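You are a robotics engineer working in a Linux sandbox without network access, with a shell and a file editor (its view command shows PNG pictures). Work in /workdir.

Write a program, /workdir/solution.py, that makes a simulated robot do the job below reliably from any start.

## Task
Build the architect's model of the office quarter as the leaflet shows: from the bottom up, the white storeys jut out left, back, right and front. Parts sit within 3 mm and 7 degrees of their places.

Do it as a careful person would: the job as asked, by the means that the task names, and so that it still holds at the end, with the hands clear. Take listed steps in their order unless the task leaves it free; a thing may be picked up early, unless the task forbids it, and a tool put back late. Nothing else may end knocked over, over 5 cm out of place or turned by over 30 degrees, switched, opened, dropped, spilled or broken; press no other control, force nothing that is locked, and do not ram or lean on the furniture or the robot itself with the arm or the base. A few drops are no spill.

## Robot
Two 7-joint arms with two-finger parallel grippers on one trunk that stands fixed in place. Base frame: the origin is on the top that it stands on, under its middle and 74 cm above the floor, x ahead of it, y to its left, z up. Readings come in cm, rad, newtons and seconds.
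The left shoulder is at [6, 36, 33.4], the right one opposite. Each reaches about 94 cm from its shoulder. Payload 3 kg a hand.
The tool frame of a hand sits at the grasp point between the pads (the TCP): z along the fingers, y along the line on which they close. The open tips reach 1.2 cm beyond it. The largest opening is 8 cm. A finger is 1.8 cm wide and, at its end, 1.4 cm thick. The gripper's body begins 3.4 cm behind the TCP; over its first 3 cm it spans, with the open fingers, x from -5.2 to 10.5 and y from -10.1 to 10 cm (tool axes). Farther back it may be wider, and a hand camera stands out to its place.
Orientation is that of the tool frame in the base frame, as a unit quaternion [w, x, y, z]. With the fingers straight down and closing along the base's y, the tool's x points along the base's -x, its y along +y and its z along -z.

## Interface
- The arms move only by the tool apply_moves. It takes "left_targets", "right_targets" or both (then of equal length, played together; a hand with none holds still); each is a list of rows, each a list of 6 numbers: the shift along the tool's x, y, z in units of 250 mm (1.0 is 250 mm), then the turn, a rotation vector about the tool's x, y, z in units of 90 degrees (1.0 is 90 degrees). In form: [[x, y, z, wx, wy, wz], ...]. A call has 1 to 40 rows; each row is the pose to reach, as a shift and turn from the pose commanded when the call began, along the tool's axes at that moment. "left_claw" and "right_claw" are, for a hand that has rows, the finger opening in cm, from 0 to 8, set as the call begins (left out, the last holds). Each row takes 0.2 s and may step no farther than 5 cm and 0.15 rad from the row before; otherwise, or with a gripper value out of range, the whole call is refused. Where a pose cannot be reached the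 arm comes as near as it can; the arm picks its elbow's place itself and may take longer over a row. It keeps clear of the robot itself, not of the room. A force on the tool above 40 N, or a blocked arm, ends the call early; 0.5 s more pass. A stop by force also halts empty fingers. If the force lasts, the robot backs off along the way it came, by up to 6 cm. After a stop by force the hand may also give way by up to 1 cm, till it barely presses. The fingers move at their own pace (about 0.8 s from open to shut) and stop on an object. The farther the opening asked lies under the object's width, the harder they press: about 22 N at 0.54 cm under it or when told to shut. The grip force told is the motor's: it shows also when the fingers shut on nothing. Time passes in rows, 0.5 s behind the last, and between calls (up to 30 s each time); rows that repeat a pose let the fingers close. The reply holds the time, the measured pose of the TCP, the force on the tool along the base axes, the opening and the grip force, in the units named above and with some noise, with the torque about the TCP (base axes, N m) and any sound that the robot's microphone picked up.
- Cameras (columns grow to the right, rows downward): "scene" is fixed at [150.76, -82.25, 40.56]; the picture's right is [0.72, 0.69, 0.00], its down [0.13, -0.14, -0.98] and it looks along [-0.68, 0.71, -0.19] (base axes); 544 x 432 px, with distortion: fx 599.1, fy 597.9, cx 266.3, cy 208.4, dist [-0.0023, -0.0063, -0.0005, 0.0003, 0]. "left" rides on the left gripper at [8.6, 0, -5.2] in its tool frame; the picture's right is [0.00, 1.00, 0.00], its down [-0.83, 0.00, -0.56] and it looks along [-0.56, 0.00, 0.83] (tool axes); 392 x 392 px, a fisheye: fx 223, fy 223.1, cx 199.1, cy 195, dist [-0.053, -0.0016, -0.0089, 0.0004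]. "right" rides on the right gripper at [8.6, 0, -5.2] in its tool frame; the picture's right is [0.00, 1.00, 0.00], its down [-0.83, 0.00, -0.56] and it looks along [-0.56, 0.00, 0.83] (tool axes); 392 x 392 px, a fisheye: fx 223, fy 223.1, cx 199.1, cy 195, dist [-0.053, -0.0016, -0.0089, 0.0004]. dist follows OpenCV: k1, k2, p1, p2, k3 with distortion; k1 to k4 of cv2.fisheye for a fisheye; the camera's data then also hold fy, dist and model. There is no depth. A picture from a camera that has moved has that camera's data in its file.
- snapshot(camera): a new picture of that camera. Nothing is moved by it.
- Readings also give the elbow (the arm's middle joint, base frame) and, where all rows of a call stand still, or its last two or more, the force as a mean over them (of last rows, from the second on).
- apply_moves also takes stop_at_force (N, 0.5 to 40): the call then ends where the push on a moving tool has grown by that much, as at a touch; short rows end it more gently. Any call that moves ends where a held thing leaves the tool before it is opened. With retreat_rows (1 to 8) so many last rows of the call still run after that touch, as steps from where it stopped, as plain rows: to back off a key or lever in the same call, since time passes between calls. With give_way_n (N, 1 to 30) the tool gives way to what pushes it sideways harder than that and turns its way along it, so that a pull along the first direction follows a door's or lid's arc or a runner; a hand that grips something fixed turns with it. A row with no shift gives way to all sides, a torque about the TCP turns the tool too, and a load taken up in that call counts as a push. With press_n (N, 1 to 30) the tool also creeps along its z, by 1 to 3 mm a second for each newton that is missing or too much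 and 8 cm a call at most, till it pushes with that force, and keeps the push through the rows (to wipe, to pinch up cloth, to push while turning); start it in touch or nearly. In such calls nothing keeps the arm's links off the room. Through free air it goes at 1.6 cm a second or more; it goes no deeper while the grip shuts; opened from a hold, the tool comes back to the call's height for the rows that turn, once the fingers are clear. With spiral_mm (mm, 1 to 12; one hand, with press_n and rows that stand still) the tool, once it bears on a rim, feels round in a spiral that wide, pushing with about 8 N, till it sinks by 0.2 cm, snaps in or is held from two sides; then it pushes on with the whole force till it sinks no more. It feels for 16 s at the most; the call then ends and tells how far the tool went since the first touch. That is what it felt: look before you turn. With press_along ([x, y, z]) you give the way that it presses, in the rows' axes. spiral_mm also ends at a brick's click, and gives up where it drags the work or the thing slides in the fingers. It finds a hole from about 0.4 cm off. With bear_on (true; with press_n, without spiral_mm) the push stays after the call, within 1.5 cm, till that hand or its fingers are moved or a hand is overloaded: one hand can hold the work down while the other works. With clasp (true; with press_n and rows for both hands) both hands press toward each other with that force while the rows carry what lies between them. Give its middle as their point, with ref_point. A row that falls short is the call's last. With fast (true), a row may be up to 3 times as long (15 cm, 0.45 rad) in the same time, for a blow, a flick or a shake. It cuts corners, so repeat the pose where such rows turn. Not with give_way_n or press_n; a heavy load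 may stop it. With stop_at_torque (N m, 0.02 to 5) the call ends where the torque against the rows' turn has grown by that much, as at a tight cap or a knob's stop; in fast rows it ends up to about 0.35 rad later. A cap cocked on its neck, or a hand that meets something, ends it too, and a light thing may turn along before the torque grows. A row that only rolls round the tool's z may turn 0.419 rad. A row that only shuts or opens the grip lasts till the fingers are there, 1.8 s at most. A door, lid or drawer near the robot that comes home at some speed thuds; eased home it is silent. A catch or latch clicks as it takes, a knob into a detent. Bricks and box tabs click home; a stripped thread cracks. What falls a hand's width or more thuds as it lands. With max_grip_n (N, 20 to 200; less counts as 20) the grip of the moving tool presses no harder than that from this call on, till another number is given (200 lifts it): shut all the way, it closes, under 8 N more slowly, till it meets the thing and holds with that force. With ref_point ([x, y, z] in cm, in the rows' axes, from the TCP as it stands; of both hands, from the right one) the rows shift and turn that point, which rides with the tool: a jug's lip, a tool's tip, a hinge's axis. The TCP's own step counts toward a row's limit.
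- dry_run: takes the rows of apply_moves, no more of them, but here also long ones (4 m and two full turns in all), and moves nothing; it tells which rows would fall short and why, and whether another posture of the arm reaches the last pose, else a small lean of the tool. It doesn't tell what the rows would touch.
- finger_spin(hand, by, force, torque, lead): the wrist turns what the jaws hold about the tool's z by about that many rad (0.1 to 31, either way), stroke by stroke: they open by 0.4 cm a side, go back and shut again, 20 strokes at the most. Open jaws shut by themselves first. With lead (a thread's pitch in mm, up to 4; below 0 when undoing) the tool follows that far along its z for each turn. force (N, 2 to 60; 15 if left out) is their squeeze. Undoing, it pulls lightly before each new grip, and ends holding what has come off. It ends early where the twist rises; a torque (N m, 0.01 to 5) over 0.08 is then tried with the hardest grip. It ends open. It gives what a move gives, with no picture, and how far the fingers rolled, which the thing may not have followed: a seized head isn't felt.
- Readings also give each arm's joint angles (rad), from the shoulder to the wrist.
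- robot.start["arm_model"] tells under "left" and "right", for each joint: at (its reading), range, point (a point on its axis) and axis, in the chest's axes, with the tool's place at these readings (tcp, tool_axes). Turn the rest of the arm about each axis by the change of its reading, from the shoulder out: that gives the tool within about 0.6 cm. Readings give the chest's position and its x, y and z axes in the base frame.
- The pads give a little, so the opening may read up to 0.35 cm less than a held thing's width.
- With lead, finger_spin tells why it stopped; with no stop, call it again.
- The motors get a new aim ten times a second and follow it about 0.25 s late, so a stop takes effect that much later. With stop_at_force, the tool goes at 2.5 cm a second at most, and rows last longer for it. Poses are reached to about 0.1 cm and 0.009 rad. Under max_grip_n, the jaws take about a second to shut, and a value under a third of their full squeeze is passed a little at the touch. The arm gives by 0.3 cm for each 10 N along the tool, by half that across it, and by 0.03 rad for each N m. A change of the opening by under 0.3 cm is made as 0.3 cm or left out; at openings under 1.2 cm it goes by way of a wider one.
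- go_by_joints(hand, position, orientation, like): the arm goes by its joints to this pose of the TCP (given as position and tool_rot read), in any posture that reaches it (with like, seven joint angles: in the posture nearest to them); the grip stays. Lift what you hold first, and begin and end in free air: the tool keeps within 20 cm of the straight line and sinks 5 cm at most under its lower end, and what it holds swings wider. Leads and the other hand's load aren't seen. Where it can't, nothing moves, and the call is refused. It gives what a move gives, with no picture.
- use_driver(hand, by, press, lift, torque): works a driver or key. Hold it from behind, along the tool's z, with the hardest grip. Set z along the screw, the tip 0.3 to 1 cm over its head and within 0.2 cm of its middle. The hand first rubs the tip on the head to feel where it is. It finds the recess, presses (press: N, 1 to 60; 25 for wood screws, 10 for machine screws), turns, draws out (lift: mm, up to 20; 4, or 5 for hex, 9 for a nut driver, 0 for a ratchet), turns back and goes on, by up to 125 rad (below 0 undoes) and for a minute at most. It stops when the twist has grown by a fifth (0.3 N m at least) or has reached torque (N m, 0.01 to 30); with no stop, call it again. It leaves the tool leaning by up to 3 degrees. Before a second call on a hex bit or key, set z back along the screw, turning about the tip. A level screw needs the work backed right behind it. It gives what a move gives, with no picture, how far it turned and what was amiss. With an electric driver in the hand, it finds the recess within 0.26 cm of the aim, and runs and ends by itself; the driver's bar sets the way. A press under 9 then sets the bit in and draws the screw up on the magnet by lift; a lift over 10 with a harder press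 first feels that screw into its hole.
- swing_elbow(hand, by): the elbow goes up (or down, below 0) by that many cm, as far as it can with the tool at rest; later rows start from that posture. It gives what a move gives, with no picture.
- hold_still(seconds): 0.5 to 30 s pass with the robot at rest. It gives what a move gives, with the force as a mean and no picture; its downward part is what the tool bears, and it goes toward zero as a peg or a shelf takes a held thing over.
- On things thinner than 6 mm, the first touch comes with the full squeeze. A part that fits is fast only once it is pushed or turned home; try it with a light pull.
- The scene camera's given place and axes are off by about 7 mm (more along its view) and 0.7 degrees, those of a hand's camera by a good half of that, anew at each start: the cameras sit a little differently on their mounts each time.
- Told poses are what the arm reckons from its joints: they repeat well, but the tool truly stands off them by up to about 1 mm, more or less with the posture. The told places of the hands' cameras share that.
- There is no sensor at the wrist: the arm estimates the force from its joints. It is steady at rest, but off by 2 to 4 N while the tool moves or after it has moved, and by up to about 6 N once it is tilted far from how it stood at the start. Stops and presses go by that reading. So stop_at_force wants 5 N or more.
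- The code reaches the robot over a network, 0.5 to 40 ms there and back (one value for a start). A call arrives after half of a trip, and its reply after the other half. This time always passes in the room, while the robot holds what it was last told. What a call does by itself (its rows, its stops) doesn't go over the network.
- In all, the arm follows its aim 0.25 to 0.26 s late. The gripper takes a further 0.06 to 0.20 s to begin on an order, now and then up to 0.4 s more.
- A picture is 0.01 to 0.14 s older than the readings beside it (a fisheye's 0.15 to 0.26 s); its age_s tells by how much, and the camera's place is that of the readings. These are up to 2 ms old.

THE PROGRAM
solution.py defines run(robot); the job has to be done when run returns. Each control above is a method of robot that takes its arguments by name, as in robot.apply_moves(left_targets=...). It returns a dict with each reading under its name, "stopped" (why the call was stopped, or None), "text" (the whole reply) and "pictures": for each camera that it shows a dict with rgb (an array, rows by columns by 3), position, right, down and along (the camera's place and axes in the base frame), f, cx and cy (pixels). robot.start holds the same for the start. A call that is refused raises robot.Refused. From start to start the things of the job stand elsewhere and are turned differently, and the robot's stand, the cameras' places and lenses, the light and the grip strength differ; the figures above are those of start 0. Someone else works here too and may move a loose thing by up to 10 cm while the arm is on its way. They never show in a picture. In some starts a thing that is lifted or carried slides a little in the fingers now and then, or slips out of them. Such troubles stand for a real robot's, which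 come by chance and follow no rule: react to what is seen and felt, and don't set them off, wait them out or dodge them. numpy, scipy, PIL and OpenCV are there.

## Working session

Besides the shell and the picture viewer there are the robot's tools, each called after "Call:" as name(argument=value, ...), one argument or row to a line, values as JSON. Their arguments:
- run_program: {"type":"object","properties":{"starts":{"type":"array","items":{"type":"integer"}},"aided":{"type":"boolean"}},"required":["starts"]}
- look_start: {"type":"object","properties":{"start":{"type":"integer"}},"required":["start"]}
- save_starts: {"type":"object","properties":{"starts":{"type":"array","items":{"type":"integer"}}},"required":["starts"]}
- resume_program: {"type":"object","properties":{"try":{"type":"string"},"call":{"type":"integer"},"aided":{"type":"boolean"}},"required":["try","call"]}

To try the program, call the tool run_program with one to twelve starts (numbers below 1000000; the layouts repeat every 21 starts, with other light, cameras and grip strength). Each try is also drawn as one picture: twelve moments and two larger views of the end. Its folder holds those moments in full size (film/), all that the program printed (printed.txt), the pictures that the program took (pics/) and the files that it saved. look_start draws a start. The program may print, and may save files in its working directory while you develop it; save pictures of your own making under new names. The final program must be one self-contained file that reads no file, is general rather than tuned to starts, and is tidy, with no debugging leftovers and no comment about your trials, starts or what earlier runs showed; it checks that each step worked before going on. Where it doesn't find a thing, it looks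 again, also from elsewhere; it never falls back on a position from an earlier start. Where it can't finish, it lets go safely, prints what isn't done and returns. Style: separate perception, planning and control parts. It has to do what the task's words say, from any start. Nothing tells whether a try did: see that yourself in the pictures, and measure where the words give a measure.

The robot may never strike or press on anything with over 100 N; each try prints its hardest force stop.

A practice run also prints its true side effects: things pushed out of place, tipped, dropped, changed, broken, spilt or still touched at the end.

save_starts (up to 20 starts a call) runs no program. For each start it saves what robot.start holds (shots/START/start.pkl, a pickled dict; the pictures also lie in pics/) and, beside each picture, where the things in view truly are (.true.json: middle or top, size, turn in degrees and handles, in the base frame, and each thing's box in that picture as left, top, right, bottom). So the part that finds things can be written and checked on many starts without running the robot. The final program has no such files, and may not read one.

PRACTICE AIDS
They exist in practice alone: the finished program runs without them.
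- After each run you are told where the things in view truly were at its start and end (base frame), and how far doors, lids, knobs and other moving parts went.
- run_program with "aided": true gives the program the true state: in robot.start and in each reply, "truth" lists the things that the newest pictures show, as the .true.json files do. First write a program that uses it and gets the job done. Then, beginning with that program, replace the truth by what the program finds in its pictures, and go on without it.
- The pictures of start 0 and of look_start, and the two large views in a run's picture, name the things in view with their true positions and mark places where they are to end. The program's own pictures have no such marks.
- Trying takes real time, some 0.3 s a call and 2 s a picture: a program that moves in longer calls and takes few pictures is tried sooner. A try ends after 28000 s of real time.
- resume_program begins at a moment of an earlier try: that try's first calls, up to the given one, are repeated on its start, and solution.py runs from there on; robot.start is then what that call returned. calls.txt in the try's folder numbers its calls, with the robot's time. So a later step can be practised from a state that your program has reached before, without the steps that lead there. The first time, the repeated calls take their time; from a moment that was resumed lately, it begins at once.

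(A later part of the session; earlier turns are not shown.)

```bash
                costs += arm.strain(np.r_[frames @ hold, frames @ backed(hold, STAND_OFF)], obstacles).reshape(2, -1).max(0) / 2
            for index in np.argsort(costs)[:np.isfinite(costs).sum()]:
                tools = [frames[index] @ hold for _, hold in sides]
                if all(obstacles.gap(hand_body(4.0), tool) >= CRUISE_GAP + 0.4
                       and transform(tool, HAND_BACK.skin)[:, 2].min() > CRUISE_FLOOR for tool in tools):
                    return cost + costs[index], (give._replace(frame=frames[index], opening=release),
                                                 take._replace(frame=frames[index] @ symmetry, opening=opening))
        return None

    def meeting_frames(self, give, other_hold):
        """Poses of a part in the air, with their costs, at which the two hands that hold it form a V."""
        ours, theirs = give.grasp.hold[:3, 2], other_hold[:3, 2]
        up, aside = -unit(ours + theirs), unit(theirs - ours) * give.arm.outward
        upright = np.array([np.cross(aside, up), aside, up])
        frames, costs = [], []
        for spot, height, yaw, lean in itertools.product(grid(self.world.board.centre * (1, 0, 0), (0, 12), 12),
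                                                         (15, 21, 32), (-25, 0, 25), (0, 20)):
            rotation = turn(EZ, yaw) @ turn(EY, lean) @ upright
            frames.append(pose(spot + height * EZ - rotation @ give.grasp.hold[:3, 3], rotation))
            costs.append((height - 15) / 12 + 0.5 * (np.linalg.norm((spot - self.world.plinth.centre)[:2]) < 14))
        return np.array(frames), np.array(costs)

    def direct_plans(self, thing, picks, target, seats):
        drops = [self.doubted(target.stance(pick.arm, pick.grasp)) for pick in picks]
        return [Plan(pick.cost + drop.cost, thing, pick, None, drop, seats) for pick, drop in zip(picks, drops) if drop.cost < np.inf]

    def handover_plans(self, thing, picks, drops, budget):
        pairs = [(pick.cost + drop.cost + HANDOVER_COST, pick, drop) for pick in picks for drop in drops if pick.arm is not drop.arm]
        plans = []
        for cost, pick, drop in sorted(pairs, key=lambda pair: pair[0])[:150]:
            if cost > budget or len(plans) >= 4:
                break
            meeting = self.meeting(thing, pick, drop)
            if meeting:
                plans.append(Plan(cost + meeting[0], thing, pick, meeting[1], drop, True))
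        return plans

    def plan_seating(self, index, things, ignored=(), held=None):
        """The cheapest plan that takes one of the things, or the one held in a stance, to a step's seat."""
        sites = [(thing, None if held else self.source(thing, ignored), self.seat(index, [thing, *ignored])) for thing in things]
        best = None
        for budget in (2, 4, 7, 11, 16):
            plans = []
            for thing, source, target in sites:
                plans += self.direct_plans(thing, [held] if held else self.stances(source, budget, target), target, True)
                if budget > HANDOVER_COST:
                    spare = (budget - HANDOVER_COST) / 2 + 1
                    picks = [held] if held else self.stances(source, spare)
                    plans += self.handover_plans(thing, picks, self.stances(target, spare), budget + 3)
            best = min(plans, key=lambda plan: plan.cost, default=None)
            if best and best.cost <= budget + 4:
                break
        return best

    def plan_set_down(self, thing, held=None):
        """The cheapest plan that takes a thing to a free spot."""
        target = self.free_spots(thing)
        source = None if held else self.source(thing)
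        for budget in (3, 7, 12):
            plans = self.direct_plans(thing, [held] if held else self.stances(source, budget)[:12], target, False)
            if plans:
                return min(plans, key=lambda plan: plan.cost)
        return None

    def in_the_way(self, thing, frame, heights):
        """The loose parts that a thing would meet on its way straight up from a frame."""
        return [other for other in self.world.loose if other is not thing
                and min(other.body.gap(thing.shape.body, raised(frame, height)) for height in heights)
                < (min(other.body.gap(thing.shape.body, frame), 0) - 0.2 if heights[0] else 0.2)]

    def plan_step(self, index):
        """The next thing to carry for a step: its part, or first a part that is in the way."""
        kind = [thing for thing in self.world.loose if thing.shape is STEPS[index].shape]
        on_seat = {thing: self.in_the_way(thing, self.world.aim(index), (0, 1.5, 3)) for thing in kind}
        on_top = {thing: self.in_the_way(thing, thing.frame, (0.7, 1.5, 3)) for thing in kind}
        free = [thing for thing in kind if not on_seat[thing] + on_top[thing]]
        plan = self.plan_seating(index, free)
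        if plan and plan.cost < SET_DOWN_COST + 6:
            return plan
        blockers = []
        wish = self.plan_seating(index, kind, self.world.loose)
        if wish:
            blockers = on_seat[wish.thing] + on_top[wish.thing] + [
                other for other in self.world.loose for stance in (wish.pick, wish.drop) if other is not wish.thing
                and approach(other.body, stance.frame @ stance.grasp.hold, stance.grasp.width)[0] > 2]
        detours = (self.plan_set_down(thing) for thing in blockers + ([] if plan else free))
        return next((detour for detour in detours if detour), plan)


E
cat > src/5_control.py <<'E'
# ======================================================================================
# Control
# ======================================================================================

TOUCH_FORCE = 8.0
SQUEEZE = 1.0


class Trouble(Exception):
    """Something did not go as planned. The spot, if there is one, is where to look again."""

    def __init__(self, text, spot=None):
        super().__init__(text)
        self.spot = spot


class Driver:
    """Moves the arms and keeps their readings."""

    def __init__(self, robot):
        self.robot = robot
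        start = robot.start
        chest = pose(start["chest position"], np.array(start["chest axes"]).T)
        self.arms = [Arm(side, start["arm_model"][side], chest) for side in ("left", "right")]
        self.read(start)

    def read(self, reply):
        for arm in self.arms:
            rotation = Rotation.from_quat(np.roll(reply[f"{arm.side}_tool_rot"], -1)).as_matrix()
            arm.tool, arm.joints = pose(reply[f"{arm.side}_position"], rotation), np.array(reply[f"{arm.side}_joint angles"])
            arm.opening, arm.squeeze = reply[f"{arm.side}_opening"], reply[f"{arm.side}_grasp_force"]

    def picture(self, arm):
        return View(self.robot.snapshot(camera=arm.side)["pictures"][arm.side], arm.camera, arm.tool, arm.opening)

    @staticmethod
    def grips(arm, width):
        return arm.squeeze > 5 and max(width - 0.6, 0.08) < arm.opening < width + 0.4

    def play(self, arm, tools, opening=None, **options):
        """Runs through tool poses, in as few calls as may be. Returns why it was stopped, or None."""
        if opening is not None:
            options[f"{arm.side}_claw"] = float(np.clip(opening, 0, 8))
        while tools:
            steps = inverse(arm.tool) @ np.array(tools[:40])
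            spins = Rotation.from_matrix(steps[:, :3, :3]).as_rotvec()
            count = np.argmax(np.r_[np.linalg.norm(spins, axis=1) > 2.6, True])
            rows = np.c_[steps[:, :3, 3] / 25, spins / (np.pi / 2)][:count]
            try:
                reply = self.robot.apply_moves(**{f"{arm.side}_targets": rows.tolist()}, **options)
            except self.robot.Refused as refusal:
                raise Trouble(f"a move was refused: {refusal}") from refusal
            self.read(reply)
            if arm.load and not self.grips(arm, arm.load.grasp.width):
                load, spot, arm.load = arm.load, arm.load_frame[:3, 3], None
                raise Trouble(f"the {load.thing.shape.name} slipped out", spot)
            if reply["stopped"]:
                return reply["stopped"]
            short = twist_between(arm.tool, tools[count - 1])
            if np.linalg.norm(short[:3]) > 0.8 or np.linalg.norm(short[3:]) > 0.05:
                return "the arm fell short"
            tools = tools[count:]
        return None

    def travel(self, arm, tools, opening=None):
        """Follows tool poses through free air and comes to rest."""
        stopped = self.play(arm, tools + (tools[-1:] or [arm.tool]) * 2, opening)
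        if stopped:
            raise Trouble(f"the {arm.side} arm did not get through: {stopped}", arm.tool[:3, 3])

    @staticmethod
    def line(start, goal, stride):
        twist = twist_between(start, goal)
        count = int(np.ceil(max(np.linalg.norm(twist[:3]) / stride, np.linalg.norm(twist[3:]) / 0.05, 1)))
        return [twisted(start, twist * (row + 1) / count, start[:3, 3]) for row in range(count)]

    def glide(self, arm, goal, stride=1.0):
        """Goes straight and slowly to a tool pose, where nothing is expected in the way."""
        self.travel(arm, self.line(arm.tool, goal, stride))

    def feel(self, arm, goal, stride, force=TOUCH_FORCE):
        """Goes straight towards a tool pose. Tells whether a touch ended that."""
        return bool(self.play(arm, self.line(arm.tool, goal, stride) + [goal] * 2, stop_at_force=force))

    def set_opening(self, arm, opening):
        self.play(arm, [arm.tool] * 2, opening)

    def close_on(self, arm, width):
        """Closes the fingers on a thing of a width. Tells whether they hold it."""
        self.set_opening(arm, width - SQUEEZE)
        if not self.grips(arm, width):
            self.read(self.robot.hold_still(seconds=1.0))
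        return self.grips(arm, width)

    def release(self, arm, opening):
        arm.load = None
        self.set_opening(arm, opening)
        if arm.opening < opening - 0.3:
            self.read(self.robot.hold_still(seconds=1.0))


E
cat > src/6_job.py <<'E'
# ======================================================================================
# The job
# ======================================================================================

WORK_MIDDLE = (52.0, 10.0)
OVERVIEW_HEIGHT = 42.0
PLACE_TOLERANCE, TURN_TOLERANCE = 0.3, 7.0
TRIES_PER_STEP = 10
SEAT_OFFSETS = [(0, 0), (0, 0)] + [(radius * np.cos(angle), radius * np.sin(angle))
                                   for radius, count in ((0.16, 6), (0.3, 8)) for angle in np.arange(count) * 2 * np.pi / count]


class Builder:
    """Looks at the table and builds the model step by step, checking each."""

    def __init__(self, robot):
        self.driver, self.world = Driver(robot), World()
        self.arms = self.driver.arms
        self.planner = Planner(self.world, self.arms)

    # ---- Getting about

    def go(self, arm, goal, opening=None, alone=True):
        """Takes a hand to a tool pose; if it works alone, the other arm is parked first."""
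        if alone:
            self.park(self.planner.other(arm))
        widest = None if opening is None else max(opening, arm.opening)
        tools = self.planner.route(arm, goal, widest)
        if tools is None:
            self.park(arm)
            tools = self.planner.route(arm, goal, widest)
        if tools is None:
            raise Trouble(f"the {arm.side} hand has no clear way")
        self.driver.travel(arm, tools, opening)

    def park(self, arm):
        if np.linalg.norm(twist_between(arm.tool, arm.parking) * (1, 1, 1, 10, 10, 10)) > 2:
            tools = self.planner.route(arm, arm.parking)
            if tools is None:
                raise Trouble(f"the {arm.side} hand has no clear way back")
            self.driver.travel(arm, tools)

    def look(self, target, offset, arms=None, yaw=None):
        """A list with a view of a target from an offset, or from higher up; empty if no arm gets there."""
        arms = arms or [arm for arm in self.arms if arm.load is None]
        for rise in (0, 4, 9, 15):
            for arm, tool in self.planner.viewpoints(arms, target + offset + rise * EZ, target, yaw)[:4]:
                self.park(self.planner.other(arm))
                tools = self.planner.route(arm, tool, 8.0)
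                if tools is not None:
                    self.driver.travel(arm, tools, 8.0)
                    return [self.driver.picture(arm)]
        return []

    def look_around(self, target, distance, height, count=4, start=45):
        return [view for rotation in yaws(360 / count, start, start + 359)
                for view in self.look(target, rotation @ (distance, 0, height))]

    # ---- Finding things

    def find_layout(self):
        for arm in self.arms:
            self.driver.travel(arm, leg(arm.tool, raised(arm.tool, max(0, arm.parking[2, 3] - arm.tool[2, 3]))), 8.0)
        for shift in ((0, 0), (-8, 0), (0, -14), (0, 14)):
            middle = np.add(WORK_MIDDLE, shift)
            views = [view for arm in self.arms
                     for view in self.look(np.array([middle[0] + 5, middle[1] + 10 * arm.outward, 0]), (-9, 0, OVERVIEW_HEIGHT), [arm], 0)]
            if views and self.world.find_layout(views, middle):
                return views
        raise Trouble("the plinth, the board and the leaflet were not found")

    def survey_views(self, arm, shift=0.0):
        """Pictures of the arm's side of the board, from close above."""
        spots = transform(self.world.board.frame, [(x + shift, y) + (BOARD_TOP,) for row, x in enumerate((-32, -16, 0, 16, 32))
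                                                   for y in (11, -3, -16)[::(-1) ** row]])
        ours = [spot for spot in spots if (spot[1] > self.world.board.centre[1] - 8) == (arm.outward > 0)]
        ours.sort(key=lambda spot: round(arm.outward * (spot[1] - self.world.board.centre[1]) / 16))
        return [view for spot in ours for view in self.look(spot, (-4.5, 0, 22), [arm], 0)]

    def board_space(self, top=5.0):
        return transform(self.world.board.frame, block_of_points((0, 0), (48, 26), top))

    def survey(self):
        """Finds the layout, learns how the cameras sit and finds the parts."""
        overviews, close, views = self.find_layout(), [], []
        for arm in self.arms[::-1]:
            for yaw in (80, 0, -90, -170):
                yaw *= arm.outward
                close += self.look(self.world.plinth.centre, turn(EZ, yaw) @ (-8, 0, 22), [arm], yaw)
            views += self.survey_views(arm)
        self.world.calibrate(overviews + close)
        self.world.track_layout(overviews + views)
        self.search(views + close, self.board_space())

    def search(self, views, points):
        """Looks for the missing parts at the points; where a find is not sure, it looks again from near by."""
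        world, search = self.world, Search(views, points)
        held = [arm.load.thing for arm in self.arms if arm.load]
        for shape, count in world.missing(held).items():
            found = search.find(shape, count + 3 * (shape is SPIRE), world.solids())
            if shape is SPIRE or len(found) > count:
                found = self.compare(shape, found, count)
            world.loose += [Thing(shape, result.frame, result.score) for result in found]

    def compare(self, shape, found, count):
        """The best of several finds, by a closer look at each."""
        checked = []
        for result in found:
            centre = transform(result.frame, shape.anchor)
            if self.world.leaflet.body.distances(centre[None])[0] < 1.5:
                continue
            views = self.look_around(centre, 10, 13, 3)
            result = examine(shape, centre, views, self.world.solids())
            if result and result.score > DOUBTFUL:
                checked.append(result)
            if sum(result.score > SURE for result in checked) >= count:
                break
        return sorted(checked, key=lambda result: -result.score)[:count]

    def look_again(self, spot):
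        """Brings up to date what is known about the surroundings of a spot."""
        target = np.array([*spot[:2], BOARD_TOP])
        views = self.look_around(target, 9, 21)
        self.review(views, block_of_points(target, 16, 6))

    def review(self, views, points):
        world = self.world
        over_plinth = [view for view in views if np.linalg.norm((view.eye - world.plinth.centre)[:2]) < 20]
        if over_plinth and not world.track_plinth(over_plinth):
            self.refind_plinth()
        world.track_loose(views)
        self.search(views, points)

    def refind_plinth(self):
        if not self.world.find_plinth(self.look_around(self.world.plinth.centre, 10, 34, 3)):
            raise Trouble("the plinth is not where it was")

    def look_everywhere(self, attempt):
        views = [view for arm in self.arms for view in self.survey_views(arm, (7, -7, 0)[attempt % 3])]
        self.review(views, self.board_space(5.0 + 5 * (attempt > 1)))

    # ---- Handling parts

    def reach_for(self, stance, thing, alone=True):
        """Brings a hand to a part, with a look or two on the way, and closes it."""
        arm, grasp = stance.arm, stance.grasp
        hold = inverse(thing.frame) @ stance.frame @ grasp.hold
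        self.go(arm, backed(thing.frame @ hold, STAND_OFF), stance.opening, alone)
        views = []
        for distance in (3.0, 0.0) if thing.shape.is_peg else (0.0,):
            views.append(self.driver.picture(arm))
            if alone:
                self.check_source(thing, views, hold, stance)
            else:
                self.check_offered(thing, views, self.planner.other(arm))
            self.driver.glide(arm, backed(thing.frame @ hold, max(distance, (arm.tool[:3, 3] - (thing.frame @ hold)[:3, 3]) @ -arm.tool[:3, 2] - 1.5)))
            if self.driver.feel(arm, backed(thing.frame @ hold, distance), 0.5):
                break
        if np.linalg.norm(twist_between(arm.tool, thing.frame @ hold)[:3]) > 0.25:
            raise Trouble(f"the hand met something on its way to the {thing.shape.name}", thing.centre)
        hold = inverse(thing.frame) @ arm.tool
        if not self.driver.close_on(arm, grasp.width):
            self.driver.release(arm, stance.opening)
            raise Trouble(f"the fingers did not close on the {thing.shape.name}", thing.centre)
        variant = inverse(thing.frame) @ (stance.frame @ grasp.hold) @ inverse(grasp.hold)
        return hold, variant

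    def check_source(self, thing, views, hold, stance):
        gone = self.world.track_loose(views, thing)
        if gone:
            raise Trouble(f"the {gone[0].shape.name} is not where it was", gone[0].centre)
        obstacles, tool = self.planner.obstacles([thing]), thing.frame @ hold
        if min(obstacles.gap(hand_body(stance.opening), backed(tool, distance)) for distance in (0, 1, 2, 4)) < -0.05:
            raise Trouble(f"there is no room for the hand at the {thing.shape.name}")

    def check_offered(self, thing, views, giver):
        hiding = hand_body(round(giver.opening, 1)).placed(giver.tool).solids
        result = fit(thing.shape, thing.frame, views, hiding, belief(0.15, 2), expected=giver.load_frame)
        if result.score > DOUBTFUL:
            thing.move_to(result.frame)


E
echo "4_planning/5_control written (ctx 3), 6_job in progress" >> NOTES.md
```

```text
(no output)
```

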